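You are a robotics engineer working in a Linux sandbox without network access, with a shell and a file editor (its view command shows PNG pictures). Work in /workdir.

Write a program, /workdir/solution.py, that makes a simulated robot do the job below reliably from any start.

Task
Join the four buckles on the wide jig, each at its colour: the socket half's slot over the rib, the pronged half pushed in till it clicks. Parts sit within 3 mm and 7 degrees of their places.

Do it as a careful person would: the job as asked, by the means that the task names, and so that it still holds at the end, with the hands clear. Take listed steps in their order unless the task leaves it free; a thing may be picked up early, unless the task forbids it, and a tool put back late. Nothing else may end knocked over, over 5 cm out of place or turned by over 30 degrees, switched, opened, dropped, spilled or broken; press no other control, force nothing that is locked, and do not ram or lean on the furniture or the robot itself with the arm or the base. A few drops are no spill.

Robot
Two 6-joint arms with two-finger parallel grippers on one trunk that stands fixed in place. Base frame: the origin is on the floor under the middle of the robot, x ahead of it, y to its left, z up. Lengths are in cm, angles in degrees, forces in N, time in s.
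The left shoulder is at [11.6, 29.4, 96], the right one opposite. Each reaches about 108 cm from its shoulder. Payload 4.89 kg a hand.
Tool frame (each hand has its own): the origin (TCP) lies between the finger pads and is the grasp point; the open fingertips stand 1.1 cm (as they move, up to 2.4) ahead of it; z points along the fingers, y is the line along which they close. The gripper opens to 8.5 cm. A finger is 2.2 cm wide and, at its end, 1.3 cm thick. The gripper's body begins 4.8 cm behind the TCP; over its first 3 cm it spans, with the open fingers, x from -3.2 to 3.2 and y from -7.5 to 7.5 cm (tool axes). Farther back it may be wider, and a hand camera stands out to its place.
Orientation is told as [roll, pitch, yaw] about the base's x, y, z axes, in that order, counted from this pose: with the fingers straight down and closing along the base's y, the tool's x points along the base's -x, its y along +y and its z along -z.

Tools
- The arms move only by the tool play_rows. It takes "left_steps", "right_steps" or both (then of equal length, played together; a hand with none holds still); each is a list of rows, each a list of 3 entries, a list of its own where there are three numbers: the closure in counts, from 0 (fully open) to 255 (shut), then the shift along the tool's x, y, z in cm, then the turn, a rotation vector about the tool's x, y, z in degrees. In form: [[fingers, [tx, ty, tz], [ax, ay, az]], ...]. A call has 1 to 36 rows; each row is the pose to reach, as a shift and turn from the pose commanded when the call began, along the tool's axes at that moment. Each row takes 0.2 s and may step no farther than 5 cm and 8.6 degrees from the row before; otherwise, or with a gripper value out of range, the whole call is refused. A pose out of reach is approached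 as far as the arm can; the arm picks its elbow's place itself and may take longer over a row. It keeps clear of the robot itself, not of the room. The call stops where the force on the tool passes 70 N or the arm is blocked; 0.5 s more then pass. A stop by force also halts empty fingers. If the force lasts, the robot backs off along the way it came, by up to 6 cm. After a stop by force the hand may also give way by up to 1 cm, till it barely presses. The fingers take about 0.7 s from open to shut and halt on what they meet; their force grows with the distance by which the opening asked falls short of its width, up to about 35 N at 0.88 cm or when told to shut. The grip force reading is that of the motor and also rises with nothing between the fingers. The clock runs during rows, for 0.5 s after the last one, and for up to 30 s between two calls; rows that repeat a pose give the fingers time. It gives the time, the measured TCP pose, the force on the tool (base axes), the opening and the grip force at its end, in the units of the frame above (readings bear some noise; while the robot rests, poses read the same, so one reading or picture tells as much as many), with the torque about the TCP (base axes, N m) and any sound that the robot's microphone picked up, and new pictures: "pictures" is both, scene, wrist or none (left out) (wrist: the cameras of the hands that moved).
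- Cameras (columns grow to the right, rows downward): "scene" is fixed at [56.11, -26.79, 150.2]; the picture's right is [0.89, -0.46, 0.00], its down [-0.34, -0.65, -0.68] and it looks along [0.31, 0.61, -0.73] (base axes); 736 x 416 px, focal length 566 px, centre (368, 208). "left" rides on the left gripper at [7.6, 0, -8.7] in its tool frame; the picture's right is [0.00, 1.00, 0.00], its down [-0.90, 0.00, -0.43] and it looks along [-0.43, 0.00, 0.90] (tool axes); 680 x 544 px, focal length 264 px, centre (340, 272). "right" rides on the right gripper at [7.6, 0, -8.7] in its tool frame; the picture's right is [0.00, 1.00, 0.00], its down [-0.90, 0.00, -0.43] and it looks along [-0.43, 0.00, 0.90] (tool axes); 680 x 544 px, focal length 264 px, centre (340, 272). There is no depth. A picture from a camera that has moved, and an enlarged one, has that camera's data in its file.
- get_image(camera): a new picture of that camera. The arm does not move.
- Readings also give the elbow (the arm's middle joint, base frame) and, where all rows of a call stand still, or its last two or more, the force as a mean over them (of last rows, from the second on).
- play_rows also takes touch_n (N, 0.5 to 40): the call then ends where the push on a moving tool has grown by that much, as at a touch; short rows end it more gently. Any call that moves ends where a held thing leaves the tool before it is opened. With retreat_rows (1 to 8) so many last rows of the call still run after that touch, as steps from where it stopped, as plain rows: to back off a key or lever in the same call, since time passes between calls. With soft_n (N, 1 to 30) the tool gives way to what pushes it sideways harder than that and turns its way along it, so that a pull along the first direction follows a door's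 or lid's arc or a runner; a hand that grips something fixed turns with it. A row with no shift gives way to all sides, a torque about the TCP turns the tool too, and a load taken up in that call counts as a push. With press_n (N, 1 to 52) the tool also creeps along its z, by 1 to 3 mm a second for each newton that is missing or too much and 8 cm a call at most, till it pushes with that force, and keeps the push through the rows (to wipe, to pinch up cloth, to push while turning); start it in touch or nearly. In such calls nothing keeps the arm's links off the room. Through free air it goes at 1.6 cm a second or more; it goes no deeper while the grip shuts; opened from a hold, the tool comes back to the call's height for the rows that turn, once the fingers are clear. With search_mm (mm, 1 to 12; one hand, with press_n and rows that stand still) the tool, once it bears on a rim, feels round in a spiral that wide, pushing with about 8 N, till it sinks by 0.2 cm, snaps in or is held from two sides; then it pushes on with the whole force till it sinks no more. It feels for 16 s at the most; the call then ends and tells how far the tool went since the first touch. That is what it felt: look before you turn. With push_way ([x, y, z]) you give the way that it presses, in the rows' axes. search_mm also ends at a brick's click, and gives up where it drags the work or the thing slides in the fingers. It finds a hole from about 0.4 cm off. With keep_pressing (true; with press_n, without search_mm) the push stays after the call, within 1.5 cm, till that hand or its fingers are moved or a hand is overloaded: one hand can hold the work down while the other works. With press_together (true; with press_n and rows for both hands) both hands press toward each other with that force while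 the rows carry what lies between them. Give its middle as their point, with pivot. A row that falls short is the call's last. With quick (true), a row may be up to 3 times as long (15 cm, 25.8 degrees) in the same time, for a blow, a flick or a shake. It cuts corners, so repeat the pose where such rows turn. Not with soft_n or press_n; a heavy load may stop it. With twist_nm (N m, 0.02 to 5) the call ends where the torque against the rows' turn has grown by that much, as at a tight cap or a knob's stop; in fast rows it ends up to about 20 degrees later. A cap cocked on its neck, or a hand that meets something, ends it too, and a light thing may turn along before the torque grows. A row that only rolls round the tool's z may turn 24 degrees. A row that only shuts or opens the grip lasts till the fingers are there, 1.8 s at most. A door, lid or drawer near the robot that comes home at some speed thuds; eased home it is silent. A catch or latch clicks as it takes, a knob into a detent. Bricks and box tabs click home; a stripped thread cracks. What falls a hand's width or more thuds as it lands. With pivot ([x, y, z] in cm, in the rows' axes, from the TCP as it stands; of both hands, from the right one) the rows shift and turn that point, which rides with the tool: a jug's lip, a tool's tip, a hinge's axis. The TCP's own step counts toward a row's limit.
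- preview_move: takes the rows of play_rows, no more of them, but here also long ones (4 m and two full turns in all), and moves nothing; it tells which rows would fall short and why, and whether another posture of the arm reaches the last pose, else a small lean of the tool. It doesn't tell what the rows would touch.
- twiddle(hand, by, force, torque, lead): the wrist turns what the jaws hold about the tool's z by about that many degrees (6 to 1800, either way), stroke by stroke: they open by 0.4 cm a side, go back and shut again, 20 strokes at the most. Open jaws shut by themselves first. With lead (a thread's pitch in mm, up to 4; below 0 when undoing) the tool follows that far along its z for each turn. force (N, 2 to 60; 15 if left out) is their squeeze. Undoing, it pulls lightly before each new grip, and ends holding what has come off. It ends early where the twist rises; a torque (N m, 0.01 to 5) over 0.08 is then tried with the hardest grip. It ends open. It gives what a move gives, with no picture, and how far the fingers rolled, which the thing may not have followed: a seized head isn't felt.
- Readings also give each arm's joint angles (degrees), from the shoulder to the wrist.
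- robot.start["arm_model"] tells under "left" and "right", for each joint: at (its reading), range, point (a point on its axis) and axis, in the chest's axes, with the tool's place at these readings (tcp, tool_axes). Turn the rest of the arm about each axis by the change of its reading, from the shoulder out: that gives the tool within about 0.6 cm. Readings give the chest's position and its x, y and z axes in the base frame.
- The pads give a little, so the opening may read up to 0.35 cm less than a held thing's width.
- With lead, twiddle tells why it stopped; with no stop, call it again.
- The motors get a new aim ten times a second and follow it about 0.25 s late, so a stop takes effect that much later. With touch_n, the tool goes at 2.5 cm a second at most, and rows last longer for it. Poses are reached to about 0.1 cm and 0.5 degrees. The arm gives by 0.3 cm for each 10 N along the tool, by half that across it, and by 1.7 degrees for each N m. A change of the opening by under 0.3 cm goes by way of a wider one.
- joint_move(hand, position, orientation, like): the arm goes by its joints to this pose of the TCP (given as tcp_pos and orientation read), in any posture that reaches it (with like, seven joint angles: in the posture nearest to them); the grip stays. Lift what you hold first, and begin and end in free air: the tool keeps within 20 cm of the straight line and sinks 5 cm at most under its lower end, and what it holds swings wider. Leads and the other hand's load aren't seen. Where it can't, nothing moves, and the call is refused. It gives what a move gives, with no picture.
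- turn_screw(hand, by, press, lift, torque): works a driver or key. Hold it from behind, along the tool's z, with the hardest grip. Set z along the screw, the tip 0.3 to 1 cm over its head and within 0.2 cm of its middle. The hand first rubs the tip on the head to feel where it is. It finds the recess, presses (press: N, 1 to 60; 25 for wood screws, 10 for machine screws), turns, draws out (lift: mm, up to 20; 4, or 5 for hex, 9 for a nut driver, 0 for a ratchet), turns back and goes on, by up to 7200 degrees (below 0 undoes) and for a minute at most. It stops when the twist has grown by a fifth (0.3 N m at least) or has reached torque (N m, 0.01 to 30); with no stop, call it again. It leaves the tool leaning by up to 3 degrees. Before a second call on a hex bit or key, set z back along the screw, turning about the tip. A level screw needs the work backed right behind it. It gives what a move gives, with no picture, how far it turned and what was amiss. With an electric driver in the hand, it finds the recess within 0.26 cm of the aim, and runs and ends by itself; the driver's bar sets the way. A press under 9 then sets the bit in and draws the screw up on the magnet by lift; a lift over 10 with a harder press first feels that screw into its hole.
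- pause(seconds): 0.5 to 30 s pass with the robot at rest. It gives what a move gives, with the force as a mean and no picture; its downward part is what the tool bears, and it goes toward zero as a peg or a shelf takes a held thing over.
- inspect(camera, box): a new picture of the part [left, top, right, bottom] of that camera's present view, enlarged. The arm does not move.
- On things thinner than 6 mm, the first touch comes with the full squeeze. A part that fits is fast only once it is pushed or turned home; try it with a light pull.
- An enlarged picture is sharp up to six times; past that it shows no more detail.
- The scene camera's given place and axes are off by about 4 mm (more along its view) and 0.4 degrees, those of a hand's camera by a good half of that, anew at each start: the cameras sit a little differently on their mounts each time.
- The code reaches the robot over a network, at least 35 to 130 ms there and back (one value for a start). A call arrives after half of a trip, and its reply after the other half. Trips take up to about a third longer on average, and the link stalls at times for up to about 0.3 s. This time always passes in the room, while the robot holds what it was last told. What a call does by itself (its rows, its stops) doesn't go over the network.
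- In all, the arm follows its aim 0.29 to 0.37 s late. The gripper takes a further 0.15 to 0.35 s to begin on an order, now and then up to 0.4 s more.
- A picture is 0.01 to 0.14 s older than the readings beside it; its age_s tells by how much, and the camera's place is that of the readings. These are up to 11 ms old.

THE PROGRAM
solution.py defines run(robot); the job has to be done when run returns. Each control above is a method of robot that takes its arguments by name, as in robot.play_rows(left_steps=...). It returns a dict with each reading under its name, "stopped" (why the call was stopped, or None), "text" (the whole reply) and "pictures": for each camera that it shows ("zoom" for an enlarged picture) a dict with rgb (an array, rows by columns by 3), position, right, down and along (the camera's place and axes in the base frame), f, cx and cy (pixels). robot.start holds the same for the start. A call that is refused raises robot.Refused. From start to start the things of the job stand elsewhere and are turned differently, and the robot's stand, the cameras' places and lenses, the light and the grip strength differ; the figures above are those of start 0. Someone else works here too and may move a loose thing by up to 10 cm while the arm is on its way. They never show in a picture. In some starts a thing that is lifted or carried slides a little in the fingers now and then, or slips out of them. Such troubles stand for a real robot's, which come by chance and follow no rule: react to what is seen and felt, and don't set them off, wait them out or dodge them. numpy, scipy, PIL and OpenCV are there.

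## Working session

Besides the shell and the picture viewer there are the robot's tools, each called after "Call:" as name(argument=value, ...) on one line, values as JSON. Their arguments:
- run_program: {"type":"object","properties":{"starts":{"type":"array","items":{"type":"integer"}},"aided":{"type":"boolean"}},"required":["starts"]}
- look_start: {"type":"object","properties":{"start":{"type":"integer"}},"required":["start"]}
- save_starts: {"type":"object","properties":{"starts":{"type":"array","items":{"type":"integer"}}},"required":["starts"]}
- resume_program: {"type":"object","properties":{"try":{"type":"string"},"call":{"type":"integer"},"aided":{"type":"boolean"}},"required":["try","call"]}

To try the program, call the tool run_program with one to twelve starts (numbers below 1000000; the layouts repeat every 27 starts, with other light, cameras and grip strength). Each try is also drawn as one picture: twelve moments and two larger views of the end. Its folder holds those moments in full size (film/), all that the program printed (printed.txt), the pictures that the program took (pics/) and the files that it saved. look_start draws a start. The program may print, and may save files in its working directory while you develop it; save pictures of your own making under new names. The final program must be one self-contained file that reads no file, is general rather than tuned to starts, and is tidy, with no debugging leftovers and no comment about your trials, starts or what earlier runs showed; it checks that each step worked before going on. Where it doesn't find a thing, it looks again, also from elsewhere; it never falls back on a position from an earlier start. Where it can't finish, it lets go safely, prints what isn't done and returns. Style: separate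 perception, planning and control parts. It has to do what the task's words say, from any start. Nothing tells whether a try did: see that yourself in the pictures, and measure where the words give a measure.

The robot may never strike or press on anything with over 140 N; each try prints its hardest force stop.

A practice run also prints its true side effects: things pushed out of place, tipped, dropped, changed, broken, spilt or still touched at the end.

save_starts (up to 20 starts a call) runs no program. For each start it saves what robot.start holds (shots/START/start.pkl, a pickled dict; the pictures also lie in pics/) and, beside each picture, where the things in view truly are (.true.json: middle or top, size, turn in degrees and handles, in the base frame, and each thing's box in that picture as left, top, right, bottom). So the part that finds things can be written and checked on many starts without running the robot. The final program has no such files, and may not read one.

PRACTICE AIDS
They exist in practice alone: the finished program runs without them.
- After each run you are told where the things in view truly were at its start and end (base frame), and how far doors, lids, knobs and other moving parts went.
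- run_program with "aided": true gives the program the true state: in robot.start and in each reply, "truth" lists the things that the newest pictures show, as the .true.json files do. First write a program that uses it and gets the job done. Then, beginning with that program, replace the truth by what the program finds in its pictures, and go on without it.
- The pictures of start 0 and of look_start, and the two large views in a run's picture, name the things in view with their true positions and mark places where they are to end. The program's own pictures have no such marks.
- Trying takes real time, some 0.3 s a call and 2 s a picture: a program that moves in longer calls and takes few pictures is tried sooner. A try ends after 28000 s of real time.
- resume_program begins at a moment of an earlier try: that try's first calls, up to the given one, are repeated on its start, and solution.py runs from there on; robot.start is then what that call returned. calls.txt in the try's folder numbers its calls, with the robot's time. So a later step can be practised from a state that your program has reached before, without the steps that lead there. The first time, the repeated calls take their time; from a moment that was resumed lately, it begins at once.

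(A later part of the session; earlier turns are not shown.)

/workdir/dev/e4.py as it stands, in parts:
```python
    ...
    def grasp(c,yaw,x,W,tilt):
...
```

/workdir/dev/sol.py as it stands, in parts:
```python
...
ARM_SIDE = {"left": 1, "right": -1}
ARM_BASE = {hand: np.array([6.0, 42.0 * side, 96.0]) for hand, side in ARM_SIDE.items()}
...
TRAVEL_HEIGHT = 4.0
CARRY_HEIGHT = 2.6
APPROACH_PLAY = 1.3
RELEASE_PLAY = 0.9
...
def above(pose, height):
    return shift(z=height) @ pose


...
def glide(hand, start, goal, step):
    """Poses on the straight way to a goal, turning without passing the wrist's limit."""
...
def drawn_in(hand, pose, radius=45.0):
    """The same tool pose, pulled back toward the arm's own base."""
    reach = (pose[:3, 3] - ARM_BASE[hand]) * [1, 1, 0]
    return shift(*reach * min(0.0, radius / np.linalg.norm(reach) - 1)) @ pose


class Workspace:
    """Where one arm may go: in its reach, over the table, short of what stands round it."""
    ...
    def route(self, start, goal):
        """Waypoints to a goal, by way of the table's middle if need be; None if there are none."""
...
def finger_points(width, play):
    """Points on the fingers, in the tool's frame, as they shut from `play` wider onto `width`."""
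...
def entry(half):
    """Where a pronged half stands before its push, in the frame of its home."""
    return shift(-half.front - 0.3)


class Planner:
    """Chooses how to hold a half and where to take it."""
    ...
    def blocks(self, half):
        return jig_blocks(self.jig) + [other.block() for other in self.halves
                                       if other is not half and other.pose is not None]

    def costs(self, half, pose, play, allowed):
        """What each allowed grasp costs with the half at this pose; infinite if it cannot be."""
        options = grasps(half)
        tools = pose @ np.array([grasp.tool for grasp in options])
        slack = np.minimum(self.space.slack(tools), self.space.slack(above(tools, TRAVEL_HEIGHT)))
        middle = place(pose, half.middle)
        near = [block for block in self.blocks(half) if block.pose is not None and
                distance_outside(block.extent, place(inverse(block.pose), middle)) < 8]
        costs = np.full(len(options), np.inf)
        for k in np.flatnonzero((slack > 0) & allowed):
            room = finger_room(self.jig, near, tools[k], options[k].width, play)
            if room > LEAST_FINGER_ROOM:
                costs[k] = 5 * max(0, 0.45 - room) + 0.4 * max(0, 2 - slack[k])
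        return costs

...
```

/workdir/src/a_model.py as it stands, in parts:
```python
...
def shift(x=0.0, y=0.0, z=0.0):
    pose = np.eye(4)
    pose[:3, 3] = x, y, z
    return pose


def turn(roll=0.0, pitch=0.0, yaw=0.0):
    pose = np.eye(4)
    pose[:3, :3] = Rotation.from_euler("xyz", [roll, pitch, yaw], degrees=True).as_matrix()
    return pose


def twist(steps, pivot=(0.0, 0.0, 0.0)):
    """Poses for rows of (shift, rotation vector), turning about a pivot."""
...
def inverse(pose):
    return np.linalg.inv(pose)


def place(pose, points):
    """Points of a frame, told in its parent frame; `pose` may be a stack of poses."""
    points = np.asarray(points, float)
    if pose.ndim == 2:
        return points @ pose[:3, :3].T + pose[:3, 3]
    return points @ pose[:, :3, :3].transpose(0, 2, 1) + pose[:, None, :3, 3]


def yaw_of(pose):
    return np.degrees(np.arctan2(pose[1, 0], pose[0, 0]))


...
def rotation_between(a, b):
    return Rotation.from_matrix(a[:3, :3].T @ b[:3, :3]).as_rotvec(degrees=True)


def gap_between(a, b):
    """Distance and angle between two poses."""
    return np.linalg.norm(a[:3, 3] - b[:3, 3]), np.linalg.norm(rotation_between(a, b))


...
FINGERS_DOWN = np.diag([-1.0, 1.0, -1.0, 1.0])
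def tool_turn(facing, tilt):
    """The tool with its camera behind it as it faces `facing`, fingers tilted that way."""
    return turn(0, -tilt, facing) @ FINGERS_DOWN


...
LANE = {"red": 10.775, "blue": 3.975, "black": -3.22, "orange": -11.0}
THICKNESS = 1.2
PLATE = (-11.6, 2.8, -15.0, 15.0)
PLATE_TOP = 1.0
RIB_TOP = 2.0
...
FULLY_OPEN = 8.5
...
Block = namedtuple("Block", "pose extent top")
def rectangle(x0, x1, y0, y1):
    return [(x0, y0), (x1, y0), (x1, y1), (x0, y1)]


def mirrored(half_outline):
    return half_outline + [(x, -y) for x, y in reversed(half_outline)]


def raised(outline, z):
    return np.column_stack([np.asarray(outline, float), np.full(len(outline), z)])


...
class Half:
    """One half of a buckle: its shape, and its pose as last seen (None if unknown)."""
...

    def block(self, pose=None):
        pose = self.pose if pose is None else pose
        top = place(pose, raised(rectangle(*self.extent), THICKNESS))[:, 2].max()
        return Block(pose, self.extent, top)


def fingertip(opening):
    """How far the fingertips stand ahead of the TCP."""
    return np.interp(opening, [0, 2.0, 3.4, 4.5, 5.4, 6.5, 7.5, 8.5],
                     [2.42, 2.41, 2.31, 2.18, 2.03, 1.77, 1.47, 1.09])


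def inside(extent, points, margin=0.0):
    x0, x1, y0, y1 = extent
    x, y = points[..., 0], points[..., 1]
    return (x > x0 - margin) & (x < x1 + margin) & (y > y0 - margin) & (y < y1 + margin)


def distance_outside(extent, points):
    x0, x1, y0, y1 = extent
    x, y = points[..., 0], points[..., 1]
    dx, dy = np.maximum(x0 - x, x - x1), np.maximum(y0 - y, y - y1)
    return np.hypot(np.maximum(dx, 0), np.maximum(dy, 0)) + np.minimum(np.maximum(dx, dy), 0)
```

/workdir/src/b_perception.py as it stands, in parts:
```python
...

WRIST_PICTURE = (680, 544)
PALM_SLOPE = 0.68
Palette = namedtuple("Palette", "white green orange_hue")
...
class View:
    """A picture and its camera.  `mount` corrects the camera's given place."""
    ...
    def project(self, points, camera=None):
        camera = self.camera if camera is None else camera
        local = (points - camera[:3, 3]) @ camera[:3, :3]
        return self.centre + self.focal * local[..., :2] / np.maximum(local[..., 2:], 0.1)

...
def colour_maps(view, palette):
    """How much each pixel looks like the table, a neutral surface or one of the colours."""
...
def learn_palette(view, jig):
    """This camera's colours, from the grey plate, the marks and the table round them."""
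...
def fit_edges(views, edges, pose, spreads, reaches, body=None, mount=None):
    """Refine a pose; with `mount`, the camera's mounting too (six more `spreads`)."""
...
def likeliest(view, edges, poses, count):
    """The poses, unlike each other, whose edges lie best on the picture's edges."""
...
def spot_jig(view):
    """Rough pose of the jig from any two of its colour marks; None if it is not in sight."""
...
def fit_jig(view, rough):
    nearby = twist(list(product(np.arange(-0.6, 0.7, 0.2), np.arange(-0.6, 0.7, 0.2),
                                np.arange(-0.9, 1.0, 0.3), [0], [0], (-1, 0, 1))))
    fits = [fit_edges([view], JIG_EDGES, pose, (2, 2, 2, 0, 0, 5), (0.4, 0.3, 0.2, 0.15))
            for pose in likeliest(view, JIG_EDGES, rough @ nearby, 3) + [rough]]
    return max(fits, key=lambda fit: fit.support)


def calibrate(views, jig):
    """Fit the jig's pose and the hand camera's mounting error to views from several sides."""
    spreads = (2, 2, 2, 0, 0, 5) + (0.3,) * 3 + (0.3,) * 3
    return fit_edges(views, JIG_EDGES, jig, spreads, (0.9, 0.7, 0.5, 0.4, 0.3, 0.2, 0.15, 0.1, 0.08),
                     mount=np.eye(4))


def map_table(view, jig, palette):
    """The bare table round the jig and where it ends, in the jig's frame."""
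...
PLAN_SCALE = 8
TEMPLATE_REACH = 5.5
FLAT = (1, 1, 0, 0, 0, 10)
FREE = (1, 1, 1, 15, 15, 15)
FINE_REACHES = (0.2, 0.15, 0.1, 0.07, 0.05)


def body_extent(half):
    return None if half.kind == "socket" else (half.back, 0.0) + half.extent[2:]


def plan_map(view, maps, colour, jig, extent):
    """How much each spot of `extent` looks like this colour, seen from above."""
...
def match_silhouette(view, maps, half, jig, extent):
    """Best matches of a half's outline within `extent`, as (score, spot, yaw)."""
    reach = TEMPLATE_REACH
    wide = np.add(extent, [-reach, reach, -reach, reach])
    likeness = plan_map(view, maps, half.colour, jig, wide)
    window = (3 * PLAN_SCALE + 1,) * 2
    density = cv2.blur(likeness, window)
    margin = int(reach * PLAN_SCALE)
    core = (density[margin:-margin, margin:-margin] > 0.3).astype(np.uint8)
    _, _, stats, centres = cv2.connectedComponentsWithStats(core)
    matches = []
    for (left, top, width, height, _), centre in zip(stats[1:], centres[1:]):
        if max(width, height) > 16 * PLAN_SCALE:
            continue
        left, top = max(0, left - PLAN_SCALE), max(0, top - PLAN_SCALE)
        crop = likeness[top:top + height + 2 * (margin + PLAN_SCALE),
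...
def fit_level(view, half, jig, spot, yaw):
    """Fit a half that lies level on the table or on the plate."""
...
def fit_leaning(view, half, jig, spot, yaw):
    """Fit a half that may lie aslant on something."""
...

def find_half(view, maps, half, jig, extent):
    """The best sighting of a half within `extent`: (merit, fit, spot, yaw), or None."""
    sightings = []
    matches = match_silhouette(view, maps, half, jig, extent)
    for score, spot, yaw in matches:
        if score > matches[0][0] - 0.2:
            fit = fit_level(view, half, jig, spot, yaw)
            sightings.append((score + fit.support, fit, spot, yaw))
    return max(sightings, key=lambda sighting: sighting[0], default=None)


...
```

```bash
cd /workdir; python3 - <<'E'
p='src/b_perception.py'; s=open(p).read()
old=s[s.index("def find_half("):]
new='''def sight_half(view, maps, half, jig, extent):
    """Where a half may lie within `extent`, each with a merit from 0 to 2."""
    sightings = []
    matches = match_silhouette(view, maps, half, jig, extent)
    for score, spot, yaw in matches:
        if score > matches[0][0] - 0.2:
            fit = fit_level(view, half, jig, spot, yaw)
            sightings.append(Sighting(score + fit.support * fit.seen, half, fit.pose))
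    if sightings and max(sighting.merit for sighting in sightings) < SURE_MERIT:
        for score, spot, yaw in matches[:2]:
            fit = fit_leaning(view, half, jig, spot, yaw)
            sightings.append(Sighting(score + fit.support * fit.seen - 0.1, half, fit.pose))
    return sightings


def locate(views, palette, wanted, halves, jig, extent):
    """Give each wanted half the pose at which it is best seen, or None."""
    sightings = []
    for view in views:
        maps = colour_maps(view, palette)
        for half in wanted:
            sightings += sight_half(view, maps, half, jig, extent)
    for half in wanted:
        half.pose = None
    for merit, half, pose in sorted(sightings, key=lambda sighting: -sighting.merit):
        if half.pose is None and merit > LEAST_MERIT and not any(
                other.colour == half.colour and other.covers(place(pose, half.middle))
                for other in halves):
            half.pose = pose


def fit_held(view, half, expected):
    """Pose of a half between the fingers, which may have slid or swung about the pads."""
    to_tool = inverse(view.tool) @ expected
    steps = np.arange(-0.75, 0.8, 0.125)
    pads = (0, 0, fingertip(view.opening) - 0.6)
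    slips = twist(list(product(steps, [0], steps, [0], range(-20, 21, 5), [0])), pads)
    starts = [expected] + likeliest(view, half.edges, view.tool @ slips @ to_tool, 4)
    fits = [fit_edges([view], half.edges, start, (0.5, 0.5, 0.5, 4, 4, 4), FINE_REACHES,
                      body_extent(half)) for start in starts]
    return max(fits, key=lambda fit: fit.support)


def fit_fitted(view, half, home):
    """Pose of a half that should be at its home, or a little short of it."""
    starts = [home @ shift(x) for x in np.arange(0, -1.3, -0.3)]
    fits = [fit_edges([view], half.joined_edges, start, FLAT, FINE_REACHES) for start in starts]
    return max(fits, key=lambda fit: round(fit.support, 2))
'''
s=s.replace(old,new)
s=s.replace('''FINE_REACHES = (0.2, 0.15, 0.1, 0.07, 0.05)
''','''FINE_REACHES = (0.2, 0.15, 0.1, 0.07, 0.05)
SURE_MERIT = 1.45
LEAST_MERIT = 1.2
Sighting = namedtuple("Sighting", "merit half pose")
''')
s=s.replace('WRIST_PICTURE = (680, 544)\n','')
open(p,'w').write(s)
p='src/a_model.py'; s=open(p).read()
s=s.replace('''    def block(self, pose=None):
        pose = self.pose if pose is None else pose
        top = place(pose, raised(rectangle(*self.extent), THICKNESS))[:, 2].max()
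        return Block(pose, self.extent, top)
''','''    def corners(self, pose, margin=0.0):
        return place(pose, raised(rectangle(*widened(self.extent, margin)), THICKNESS))

    def covers(self, point):
        return self.pose is not None and inside(self.extent, place(inverse(self.pose), point))

    def block(self):
        return Block(self.pose, self.extent, self.corners(self.pose)[:, 2].max())
''')
s=s.replace('''def mirrored(''','''def widened(extent, margin):
    return np.add(extent, [-margin, margin, -margin, margin])


def mirrored(''')
open(p,'w').write(s)
p='src/b_perception.py'; s=open(p).read()
s=s.replace('''    reach = TEMPLATE_REACH
    wide = np.add(extent, [-reach, reach, -reach, reach])
    likeness = plan_map(view, maps, half.colour, jig, wide)
''','''    likeness = plan_map(view, maps, half.colour, jig, widened(extent, TEMPLATE_REACH))
''').replace("margin = int(reach * PLAN_SCALE)","margin = int(TEMPLATE_REACH * PLAN_SCALE)")
open(p,'w').write(s)
p='src/c_planning.py'; s=open(p).read()
s=s.replace('''        near = [block for block in self.blocks(half) if block.pose is not None and
                distance_outside(block.extent, place(inverse(block.pose), middle)) < 8]''','''        near = [block for block in self.blocks(half)
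                if distance_outside(block.extent, place(inverse(block.pose), middle)) < 8]''')
s=s.replace("CARRY_HEIGHT = 2.6","CARRY_HEIGHT = 2.8")
open(p,'w').write(s)
E
cat > src/d_control.py <<'E'
# ======================================================================================
# Control
# ======================================================================================

ROWS_PER_CALL = 20
SQUEEZE = 1.2
ATTEMPTS = 6
ROUNDS = 3
OVERVIEWS = (((-18, 0, 0), 38, [(0, 4), (0, 12), (20, 12)]),
             ((-15, 0, 0), 34, [(-60, 0), (-40, 0), (-25, 10)]),
             ((-15, 0, 0), 34, [(60, 0), (40, 0), (25, 10)]))
CALIBRATION_VIEWS = (((-3, 0, 1), 22, [(0, 5), (0, 15)]),
                     ((-4, -7, 1), 19, [(-80, 0), (-60, 0), (-60, 10), (-45, 10)]),
                     ((-4, 7, 1), 19, [(80, 0), (60, 0), (60, 10), (45, 10)]),
                     ((-3, 0, 1), 22, [(180, -30), (150, -30), (130, -25), (-150, -30)]))


class Trouble(Exception):
    """A step did not go as planned."""


class Arm:
    """One arm, with its gripper and its camera."""

    def __init__(self, robot, hand):
        self.robot, self.hand = robot, hand
        self.read(robot.start)
        self.asked = self.opening
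        self.mount = np.eye(4)
        self.first_view = View(robot.start["pictures"][hand], self.pose, self.opening)
        self.camera = inverse(self.pose) @ self.first_view.given

    def read(self, reply):
        self.pose = (shift(*reply[f"{self.hand}_tcp_pos"])
                     @ turn(*reply[f"{self.hand}_orientation"]) @ FINGERS_DOWN)
        self.opening = reply[f"{self.hand}_opening"]
        self.force = np.array(reply[f"{self.hand}_ft_force"])
        self.stopped = reply.get("stopped")
        self.heard = str(reply.get("heard", ""))

    def play(self, poses, **options):
        """Pass through these poses; tells whether nothing stopped the arm."""
        counts = int(np.interp(self.asked, [0, 2.5, 4.55, 6.53, 8.52], [255, 180, 120, 60, 0]))
        for first in range(0, len(poses), ROWS_PER_CALL):
            rows = [[counts, place(inverse(self.pose), pose[:3, 3]).tolist(),
                     rotation_between(self.pose, pose).tolist()]
                    for pose in poses[first:first + ROWS_PER_CALL]]
            self.read(self.robot.play_rows(**{f"{self.hand}_steps": rows}, pictures="none", **options))
            if self.stopped:
                return False
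        return True

    def move(self, goal, step=4.0, **options):
        return self.play([*glide(self.hand, self.pose, goal, step), goal], **options)

    def settle(self, goal):
        """Make up for what the joints fall short of a pose."""
        for _ in range(4):
            distance, angle = gap_between(self.pose, goal)
            if distance < 0.045 and angle < 0.4 or not self.move(goal, 1.0):
                return

    def set_opening(self, opening):
        self.asked = opening
        self.play([self.pose] * 3)

    def look(self, points=None):
        """A picture; if points are given, enlarged as far as they stay in it."""
        if points is None:
            picture = self.robot.get_image(camera=self.hand)["pictures"][self.hand]
        else:
            pixels, size = self.first_view.project(points, self.pose @ self.camera), self.first_view.size
            reach = size / 2 * np.clip((np.ptp(pixels, axis=0) / size).max(), 1 / 6, 1)
            middle = np.clip((pixels.min(axis=0) + pixels.max(axis=0)) / 2, reach, size - reach)
            box = np.hstack([middle - reach, middle + reach]).round().astype(int).tolist()
            picture = self.robot.inspect(camera=self.hand, box=box)["pictures"]["zoom"]
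        return View(picture, self.pose, self.opening, self.mount)


def search_jig(robot, arms):
    """Rough pose of the jig: from the first pictures, else with the arms out of the way."""
    def views():
        yield View(robot.start["pictures"]["scene"])
        yield from (arm.first_view for arm in arms)
        for arm in arms:
            arm.move(drawn_in(arm.hand, arm.pose))
        yield View(robot.get_image(camera="scene")["pictures"]["scene"])
        for facing, arm in product((0, -40, 40), arms):
            arm.move(shift(*arm.pose[:3, 3]) @ tool_turn(facing, 35))
            yield arm.look()

    for view in views():
        jig = spot_jig(view)
        if jig is not None:
            return jig
    raise Trouble("the jig is not in sight")


class Job:
    """Joins the buckles with the arm that stands nearer to the jig."""

    def __init__(self, robot):
        self.robot = robot
        self.halves = [Half(colour, kind) for kind in ("socket", "pronged") for colour in LANE]
        self.sockets = {half.colour: half for half in self.halves if half.kind == "socket"}
        self.arm = self.space = self.planner = self.jig = self.palette = None
        self.held = None

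    # ---- getting about ---------------------------------------------------------------

    def height(self, pose):
        return pose[2, 3] - self.jig[2, 3]

    def travel(self, goal, step=4.0):
        way = self.space.route(self.arm.pose, goal)
        if way is None:
            raise Trouble("there is no free way for the arm")
        for waypoint in way:
            if not self.arm.move(waypoint, step):
                raise Trouble(f"the arm was stopped: {self.arm.stopped}")

    def rise(self):
        """Lift the fingers clear of everything on the table."""
        tips = place(self.arm.pose, finger_points(FULLY_OPEN / 2, 0.0))
        missing = self.jig[2, 3] + PLATE_TOP + TRAVEL_HEIGHT - tips[:, 2].min()
        if missing > 0.8:
            self.arm.move(above(self.arm.pose, missing), 2.0)

    def visit(self, target, distance, turns):
        """Bring the camera to a viewpoint; tells whether the arm could take one."""
        pose = self.space.viewpoint(target, distance, turns)
        if pose is None or self.space.route(self.arm.pose, pose) is None:
            return False
        self.arm.asked = FULLY_OPEN
        self.travel(pose)
        return True

    # ---- finding things --------------------------------------------------------------

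    def prepare(self):
        arms = [Arm(self.robot, hand) for hand in ARM_SIDE]
        self.jig = search_jig(self.robot, arms)
        self.arm, idle = sorted(arms, key=lambda arm: np.linalg.norm(ARM_BASE[arm.hand] - self.jig[:3, 3]))
        idle.move(drawn_in(idle.hand, idle.pose))
        self.space = Workspace(self.arm.hand, self.jig)
        overview = self.overlook_jig()
        self.palette = learn_palette(overview, self.jig)
        self.space = Workspace(self.arm.hand, self.jig, map_table(overview, self.jig, self.palette))
        views = [overview] + [self.arm.look() for viewpoint in CALIBRATION_VIEWS if self.visit(*viewpoint)]
        fit, self.arm.mount = calibrate(views, self.jig)
        if fit.support < 0.7:
            raise Trouble("the jig does not look as it should")
        self.jig = self.space.jig = fit.pose
        self.planner = Planner(self.space, self.halves)

    def overlook_jig(self):
        for viewpoint in OVERVIEWS:
            if self.visit(*viewpoint):
                view = self.arm.look()
                rough = spot_jig(view)
                fit = None if rough is None else fit_jig(view, rough)
                if fit is not None and fit.support > 0.5:
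                    self.jig = fit.pose
                    return view
        raise Trouble("the jig cannot be made out from above")

    def survey(self):
        """Find all loose halves; for those not seen, look again from elsewhere."""
        table = self.space.table
        extent = (table.front, PLATE[1] + 2, table.right, table.left)
        middle = (table.right + table.left) / 2
        wanted = [half for half in self.halves if not half.done]
        for viewpoint in OVERVIEWS:
            if wanted and self.visit(*viewpoint):
                views = [self.arm.look(place(self.jig, raised(rectangle(*extent[:2], *side), 0)))
                         for side in ((table.right, middle + 5), (middle - 5, table.left))]
                locate(views, self.palette, wanted, self.halves, self.jig, extent)
                wanted = [half for half in wanted if half.pose is None]

    def examine(self, half):
        """Look closely at a loose half; tells whether it lies where it was thought to."""
        before = half.pose
        view = self.arm.look(half.corners(before, 2.0))
        x, y, _ = place(inverse(self.jig) @ before, half.middle)
        locate([view], self.palette, [half], self.halves, self.jig, widened((x, x, y, y), 2.5))
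        if half.pose is None:
            raise Trouble("it is no longer where it was seen")
        distance, angle = gap_between(before, half.pose)
        return distance < 0.3 and angle < 4

    def home_of(self, half):
        if half.kind == "socket":
            return half.home(self.jig)
        return self.sockets[half.colour].pose @ shift(half.mouth)

    def check_fitted(self, half, view):
        """Note where a fitted half is seen, and whether that is its place."""
        fit = fit_fitted(view, half, self.home_of(half))
        distance, angle = gap_between(fit.pose, self.home_of(half))
        half.pose = fit.pose
        half.done = fit.support > 0.55 and distance < 0.2 and angle < 5

    # ---- handling --------------------------------------------------------------------

    def approach(self, half):
        """Bring the open hand over a half, and return the plan for it."""
        for _ in range(4):
            plan = self.planner.plan(half)
            if plan is None:
                raise Trouble("there is no way to grasp it")
            self.arm.asked = plan.grasp.width + APPROACH_PLAY
            self.travel(above(half.pose @ plan.grasp.tool, TRAVEL_HEIGHT))
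            if self.examine(half):
                return plan
        raise Trouble("it does not lie still")

    def pick(self, half, grasp):
        tool = half.pose @ grasp.tool
        self.arm.settle(above(tool, TRAVEL_HEIGHT - 1))
        if not self.arm.move(tool, 0.5, touch_n=3):
            raise Trouble("the fingers met something on their way down")
        self.arm.settle(tool)
        self.arm.set_opening(grasp.width - SQUEEZE)
        x, _, z = place(inverse(tool), self.arm.pose[:3, 3])
        self.held = shift(-x, 0, -z) @ inverse(grasp.tool)
        self.check_grip(grasp)

    def check_grip(self, grasp):
        if not -0.45 < self.arm.opening - grasp.width < 0.25:
            self.held = None
            raise Trouble("it is not between the fingers")

    def holding_at(self, pose):
        """The tool pose that puts the held half at this pose."""
        return pose @ inverse(self.held)

    def held_pose(self):
        return self.arm.pose @ self.held

    def carry(self, grasp, goals):
        lifted = above(self.arm.pose, max(1.0, CARRY_HEIGHT - self.height(self.held_pose())))
        self.arm.move(lifted, 1.5)
        self.check_grip(grasp)
        for goal in goals:
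            self.travel(self.holding_at(above(goal, CARRY_HEIGHT - self.height(goal))), 3.0)
            self.check_grip(grasp)

    def measure_hold(self, half, grasp):
        """See how the half sits in the fingers now."""
        self.check_grip(grasp)
        fit = fit_held(self.arm.look(half.corners(self.held_pose(), 1.0)), half, self.held_pose())
        if fit.support > 0.55:
            self.held = inverse(self.arm.pose) @ fit.pose

    def lower(self, goal, touch):
        """Lower the held half till it bears on something; returns its height over the goal."""
        self.arm.move(self.holding_at(above(goal, -0.2)), 0.1, touch_n=touch)
        return self.held_pose()[2, 3] - goal[2, 3]

    def release(self, grasp):
        self.arm.set_opening(grasp.width + RELEASE_PLAY)
        self.held = None
        self.rise()

    def lay_down(self, half, grasp, goal):
        self.carry(grasp, [goal])
        self.measure_hold(half, grasp)
        self.arm.settle(self.holding_at(above(goal, 0.8)))
        self.lower(goal, 3)
        half.pose = goal
        self.release(grasp)

    def seat(self, half, grasp):
        """Set a socket half's slot over its rib."""
        home = self.home_of(half)
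        self.carry(grasp, [home @ shift(-6.5), home])
        for nudge in (0, 0.12, -0.12, 0):
            self.measure_hold(half, grasp)
            goal = home @ shift(nudge)
            self.arm.settle(self.holding_at(above(goal, RIB_TOP - PLATE_TOP + 0.3)))
            if self.lower(goal, 7) < 0.2:
                return
            self.carry(grasp, [home])
        self.lay_down(half, grasp, home @ shift(-5))
        raise Trouble("its slot does not go over the rib")

    def push_home(self, half, grasp):
        """Slide a pronged half along the plate into its socket till it clicks."""
        home = self.home_of(half)
        start = home @ entry(half)
        self.carry(grasp, [start])
        for lift in (0, 0.08, 0, 0.15):
            self.measure_hold(half, grasp)
            self.arm.settle(self.holding_at(above(start, 0.6)))
            level = self.lower(start, 3) + lift
            if level < 0.4 and self.slide_in(above(home, level)):
                return
            self.arm.move(self.holding_at(above(start, level)), 0.4)
            self.carry(grasp, [start])
        self.lay_down(half, grasp, start)
        raise Trouble("it does not click in")

    def slide_in(self, home):
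        if not self.arm.move(self.holding_at(home @ shift(-0.6)), 0.2, touch_n=8):
            return False
        for depth in (0.15, 0.3, 0.45):
            free = self.arm.move(self.holding_at(home @ shift(depth)), 0.1, touch_n=14)
            if "snap" in self.arm.heard:
                return True
            if not free or np.linalg.norm(self.arm.force) > 16:
                break
        return False

    def fit(self, half):
        """Take one half to its home, by way of a free spot if one grasp cannot do it."""
        for _ in range(3):
            plan = self.approach(half)
            self.pick(half, plan.grasp)
            if not plan.final:
                self.lay_down(half, plan.grasp, plan.goal)
                continue
            (self.seat if half.kind == "socket" else self.push_home)(half, plan.grasp)
            self.release(plan.grasp)
            self.check_fitted(half, self.arm.look(half.corners(self.home_of(half), 1.5)))
            break
        if not half.done:
            raise Trouble("it is not seen in its place")

    def let_go(self):
        """Set down whatever is held where the hand is, and lift the hand clear."""
        if self.held is not None:
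            self.arm.move(above(self.arm.pose, -self.height(self.held_pose())), 0.2, touch_n=3)
            self.held = None
        self.arm.set_opening(min(FULLY_OPEN, self.arm.opening + RELEASE_PLAY))
        self.rise()

    # ---- the whole job ---------------------------------------------------------------

    def fit_with_retries(self, half):
        for _ in range(ATTEMPTS):
            if half.pose is None:
                return
            try:
                return self.fit(half)
            except Trouble as trouble:
                print(f"{half.name}: {trouble}")
                self.let_go()
                self.survey()

    def inspect_buckles(self):
        if self.visit((-3, 0, 1), 22, [(0, 0), (0, 10), (0, 20)]):
            for colour in LANE:
                pair = [half for half in self.halves if half.colour == colour and half.done]
                if pair:
                    view = self.arm.look(np.vstack([half.corners(half.pose, 1.0) for half in pair]))
                    for half in pair:
                        self.check_fitted(half, view)

    def work(self):
        self.prepare()
        for _ in range(ROUNDS):
            self.survey()
            for half in self.halves:
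                if not half.done and (half.kind == "socket" or self.sockets[half.colour].done):
                    self.fit_with_retries(half)
            self.inspect_buckles()
            if all(half.done for half in self.halves):
                return


def run(robot):
    job = Job(robot)
    try:
        job.work()
    except (Trouble, robot.Refused) as trouble:
        print(f"Stopping: {trouble}")
        if job.arm is not None:
            job.let_go()
    missing = [half.name for half in job.halves if not half.done]
    print("Not fitted: " + ", ".join(missing) if missing else "All four buckles are joined.")
E
cat > dev/debug.py <<'E'


# ---- development logging (not part of the final program) ----
import pickle as _pk, time as _tm, sys as _sys
_J=[None]; _N=[0]
def _r(a,n=2): return np.round(np.asarray(a,float),n).tolist()
def _p6(P): return f"{_r(P[:3,3])} {_r(Rotation.from_matrix(P[:3,:3]).as_euler('xyz',degrees=True),1)}"
def _jp(P): return None if P is None else _p6(inverse(_J[0].jig)@P)
def _wrap(cls,name,after=None,before=None):
    f=getattr(cls,name)
    def g(self,*a,**k):
        b=before(self,*a,**k) if before else None
        r=f(self,*a,**k)
        if after: after(self,r,b,*a,**k)
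        return r
    setattr(cls,name,g)
_wrap(Job,'__init__',lambda s,r,b,*a: _J.__setitem__(0,s))
def _read(s,r,b,reply):
    s.time=reply['time']
    if s.stopped or s.heard: print(f"     t={s.time} stop={s.stopped} heard={s.heard} F={_r(s.force,1)}")
_wrap(Arm,'read',_read)
def _look(s,v,b,*a):
    _N[0]+=1; j=_J[0]
    d=dict(v.__dict__); d['image']=v.image.astype(np.uint8); d.pop('clear')
    _pk.dump(dict(view=d,jig=j.jig,palette=None if j.palette is None else tuple(j.palette),mount=s.mount,held=j.held,who=_sys._getframe(2).f_code.co_name,
        halves=[(h.colour,h.kind,h.pose,h.done) for h in j.halves]),open(f'v{_N[0]:03d}.pkl','wb'))
_wrap(Arm,'look',_look)
_wrap(Job,'prepare',lambda s,r,b: print('JIG',_p6(s.jig),'mount',_p6(s.arm.mount),'table',_r(s.space.table[:3]),s.palette,'views',_N[0]))
_wrap(Job,'survey',lambda s,r,b: [print('  survey',h.name,_jp(h.pose)) for h in s.halves if not h.done])
def _desc(g):
    f=yaw_of(g.tool@FINGERS_DOWN); t=np.degrees(np.arcsin((turn(yaw=-f)@g.tool)[0,2]))
    return f"{f:.0f}/{t:.0f}/c{g.cost:.1f}"
_wrap(Job,'approach',lambda s,p,b,h: print(f't={s.arm.time} ==',h.name,_desc(p.grasp),'final' if p.final else _jp(p.goal)))
_wrap(Job,'examine',lambda s,r,b,h: print(f'   examine v{_N[0]}',h.name,_jp(h.pose),'moved',_p6(inverse(b)@h.pose)),lambda s,h:h.pose)
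_wrap(Job,'pick',lambda s,r,b,h,g: print('   picked op',s.arm.opening,'off',_r((s.held@g.tool)[:3,3])))
_wrap(Job,'lower',lambda s,r,b,goal,t: print(f'   lower {r:.2f} from',b,'to',_p6(inverse(goal)@s.held_pose()),'F',_r(s.arm.force@s.jig[:3,:3],1)),lambda s,goal,t:_p6(inverse(goal)@s.held_pose()))
_wrap(Job,'slide_in',lambda s,r,b,home: print('   slide',r,_p6(inverse(home)@s.held_pose()),'F',_r(s.arm.force@s.jig[:3,:3],1)))
_wrap(Job,'check_fitted',lambda s,r,b,h,v: print(f'   check v{_N[0]}',h.name,h.done,_p6(inverse(s.home_of(h))@h.pose),'sup',_r(_F[0].support),_r(_F[0].seen)))
_F=[None]
def _fw(name,after):
    f=globals()[name]
    def g(*a,**k):
        r=f(*a,**k); after(r,*a); return r
    globals()[name]=g
_fw('fit_fitted',lambda r,*a:_F.__setitem__(0,r))
_fw('fit_held',lambda r,v,h,e: print(f'   held v{_N[0]}',_p6(inverse(e)@r.pose),'sup',_r(r.support),_r(r.seen)))
_fw('calibrate',lambda r,*a: print('calib',_r(r[0].support),_r(r[0].seen),len(a[0])))
_fw('sight_half',lambda r,v,m,h,*a: print(f'      sight v{_N[0]}',h.name,_r(sorted([x.merit for x in r],reverse=True))) if r and max(x.merit for x in r)<1.65 else None)
_run=run
def run(robot):
    t=_tm.time(); c=_tm.process_time(); _run(robot); print('real',round(_tm.time()-t),'cpu',round(_tm.process_time()-c),'robot',_J[0].arm.time,'pictures',_N[0])
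E
cat > build.sh <<'E'
#!/bin/bash
cd /workdir
python3 - "$1" <<'P'
import glob,sys
s="\n\n".join(open(f).read().rstrip("\n")+"\n" for f in sorted(glob.glob("src/*.py")))
open("dev/sol.py","w").write(s)
open("solution.py","w").write(s+(open("dev/debug.py").read() if sys.argv[1]!="final" else ""))
P
python3 -c "import solution"
E
chmod +x build.sh; ./build.sh dev
```

```text
(no output)
```

Call:
run_program(starts=[14])

```text
start 14: the program ran to its end; ended at 694 s after 447 calls; force stops 0; side effects: none; picture: runs/009_start14/film.png
truly, at the start (base frame, cm): buckle socket half middle [71.3, -39.8, 74.6], turned -111.0 degrees; buckle socket half middle [82.9, -27.0, 74.6], turned -122.0 degrees; buckle socket half middle [65.4, -49.1, 74.6], turned -133.0 degrees; buckle socket half middle [78.2, -34.9, 74.6], turned -134.0 degrees; buckle prong half middle [70.8, -26.9, 74.6], turned -107.0 degrees; buckle prong half middle [56.7, -40.6, 74.6], turned -124.0 degrees; buckle prong half middle [90.9, -21.6, 74.6], turned -121.0 degrees; buckle prong half middle [65.4, -32.1, 74.6], turned -142.0 degrees; large lock plunger middle [42.2, -61.6, 76.1], turned -135.0 degrees; large lock plunger middle [36.9, -66.9, 76.1], turned -135.0 degrees; large lock shell middle [48.6, -68.0, 76.4], turned -135.0 degrees; large lock spring middle [40.0, -70.0, 75.7], turned -135.0 degrees; lock parts board middle [40.0, -70.0, 75.6], turned -135.0 degrees; large lock shell middle [43.3, -73.3, 76.4], turned -135.0 degrees; large lock plunger middle [31.6, -72.2, 76.1], turned -135.0 degrees; large lock spring middle [34.7, -75.3, 75.7], turned -135.0 degrees
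truly, at the end (base frame, cm): buckle socket half middle [93.7, -39.5, 75.6], turned -135.0 degrees; buckle socket half middle [88.9, -44.2, 75.6], turned -135.0 degrees; buckle socket half middle [83.6, -49.2, 75.6], turned -135.0 degrees; buckle socket half middle [77.9, -54.7, 75.6], turned -135.0 degrees; buckle prong half middle [92.1, -37.9, 75.6], turned -135.0 degrees; buckle prong half middle [87.3, -42.6, 75.6], turned -135.0 degrees; buckle prong half middle [82.0, -47.6, 75.6], turned -135.0 degrees; buckle prong half middle [76.3, -53.1, 75.6], turned -135.0 degrees; leaflet middle [100.6, -62.1, 87.3], turned -137.0 degrees; large lock shell middle [48.6, -68.0, 76.4], turned -135.0 degrees
ck pronged half [-7.56, -3.14, 1.0] [0.0, 0.0, 0.9]
  survey orange pronged half [-27.09, -3.96, 0.0] [0.0, 0.0, -6.6]
      sight v58 black pronged half [1.63, 0.77]
   examine v58 black pronged half [-7.54, -3.16, 1.0] [0.0, 0.0, 0.9] moved [0.01, -0.02, 0.0] [0.0, 0.0, -0.1]
t=612.5 == black pronged half 180/-20/c0.0 final
   picked op 4.72 off [-0.07, -0.0, 0.02]
   held v59 [-0.04, -0.09, -0.15] [0.6, 1.8, 0.1] sup 0.99 0.89
     t=636.5 stop=stopped in row 10 (right hand): the force on the tool changed by as much as was asked; the commanded pose now lies on the row's line, as far along as the tool got heard= F=[-0.1, -0.4, 0.5]
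   lower -0.06 from [-0.03, 0.04, 0.65] [-0.1, -0.2, -0.1] to [0.08, -0.01, -0.06] [0.1, 0.1, 0.2] F [0.2, -0.4, 0.5]
     t=644.6 stop=None heard=snap F=[-7.7, 8.0, 1.0]
   slide True [0.04, 0.02, -0.01] [0.1, 0.3, -0.2] F [-11.1, 0.2, 1.0]
   check v60 black pronged half True [0.01, 0.01, 0.0] [0.0, 0.0, -0.0] sup 0.99 1.0
   examine v61 orange pronged half [-27.11, -3.95, 0.0] [0.0, 0.0, -6.6] moved [-0.02, -0.0, 0.0] [0.0, 0.0, 0.0]
t=655.8 == orange pronged half 0/-15/c0.1 final
   picked op 5.41 off [-0.01, 0.0, 0.01]
   held v62 [0.05, -0.09, 0.01] [-0.0, -0.7, 0.1] sup 1.0 0.9
     t=678.2 stop=stopped in row 8 (right hand): the force on the tool changed by as much as was asked; the commanded pose now lies on the row's line, as far along as the tool got heard= F=[0.5, 0.4, 0.7]
   lower 0.05 from [-0.07, -0.01, 0.63] [-0.0, -0.2, 0.1] to [-0.02, -0.02, 0.05] [0.1, 0.1, -0.3] F [0.1, 0.6, 0.7]
     t=686.6 stop=None heard=snap F=[-6.4, 6.2, 1.8]
   slide True [0.13, 0.0, -0.03] [-0.0, -0.0, 0.1] F [-8.9, -0.1, 1.8]
   check v63 orange pronged half True [0.08, 0.01, 0.0] [0.0, 0.0, 0.1] sup 1.0 1.0
   check v64 red socket half True [0.04, 0.06, 0.0] [0.0, 0.0, 0.1] sup 1.0 1.0
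   check v64 red pronged half True [-0.02, 0.0, 0.0] [0.0, 0.0, -0.1] sup 1.0 1.0
   check v65 blue socket half True [0.05, 0.1, 0.0] [0.0, 0.0, -0.4] sup 0.98 1.0
   check v65 blue pronged half True [-0.03, -0.0, 0.0] [0.0, 0.0, -0.1] sup 1.0 1.0
   check v66 black socket half True [0.05, 0.08, 0.0] [0.0, 0.0, -0.0] sup 0.97 1.0
   check v66 black pronged half True [-0.02, 0.0, 0.0] [0.0, 0.0, 0.1] sup 0.99 1.0
   check v67 orange socket half True [0.07, -0.06, 0.0] [0.0, 0.0, 0.2] sup 0.99 1.0
   check v67 orange pronged half True [-0.03, 0.0, 0.0] [0.0, 0.0, -0.0] sup 1.0 1.0
All four buckles are joined.
real 1042 cpu 66 robot 692.4 pictures 67
```

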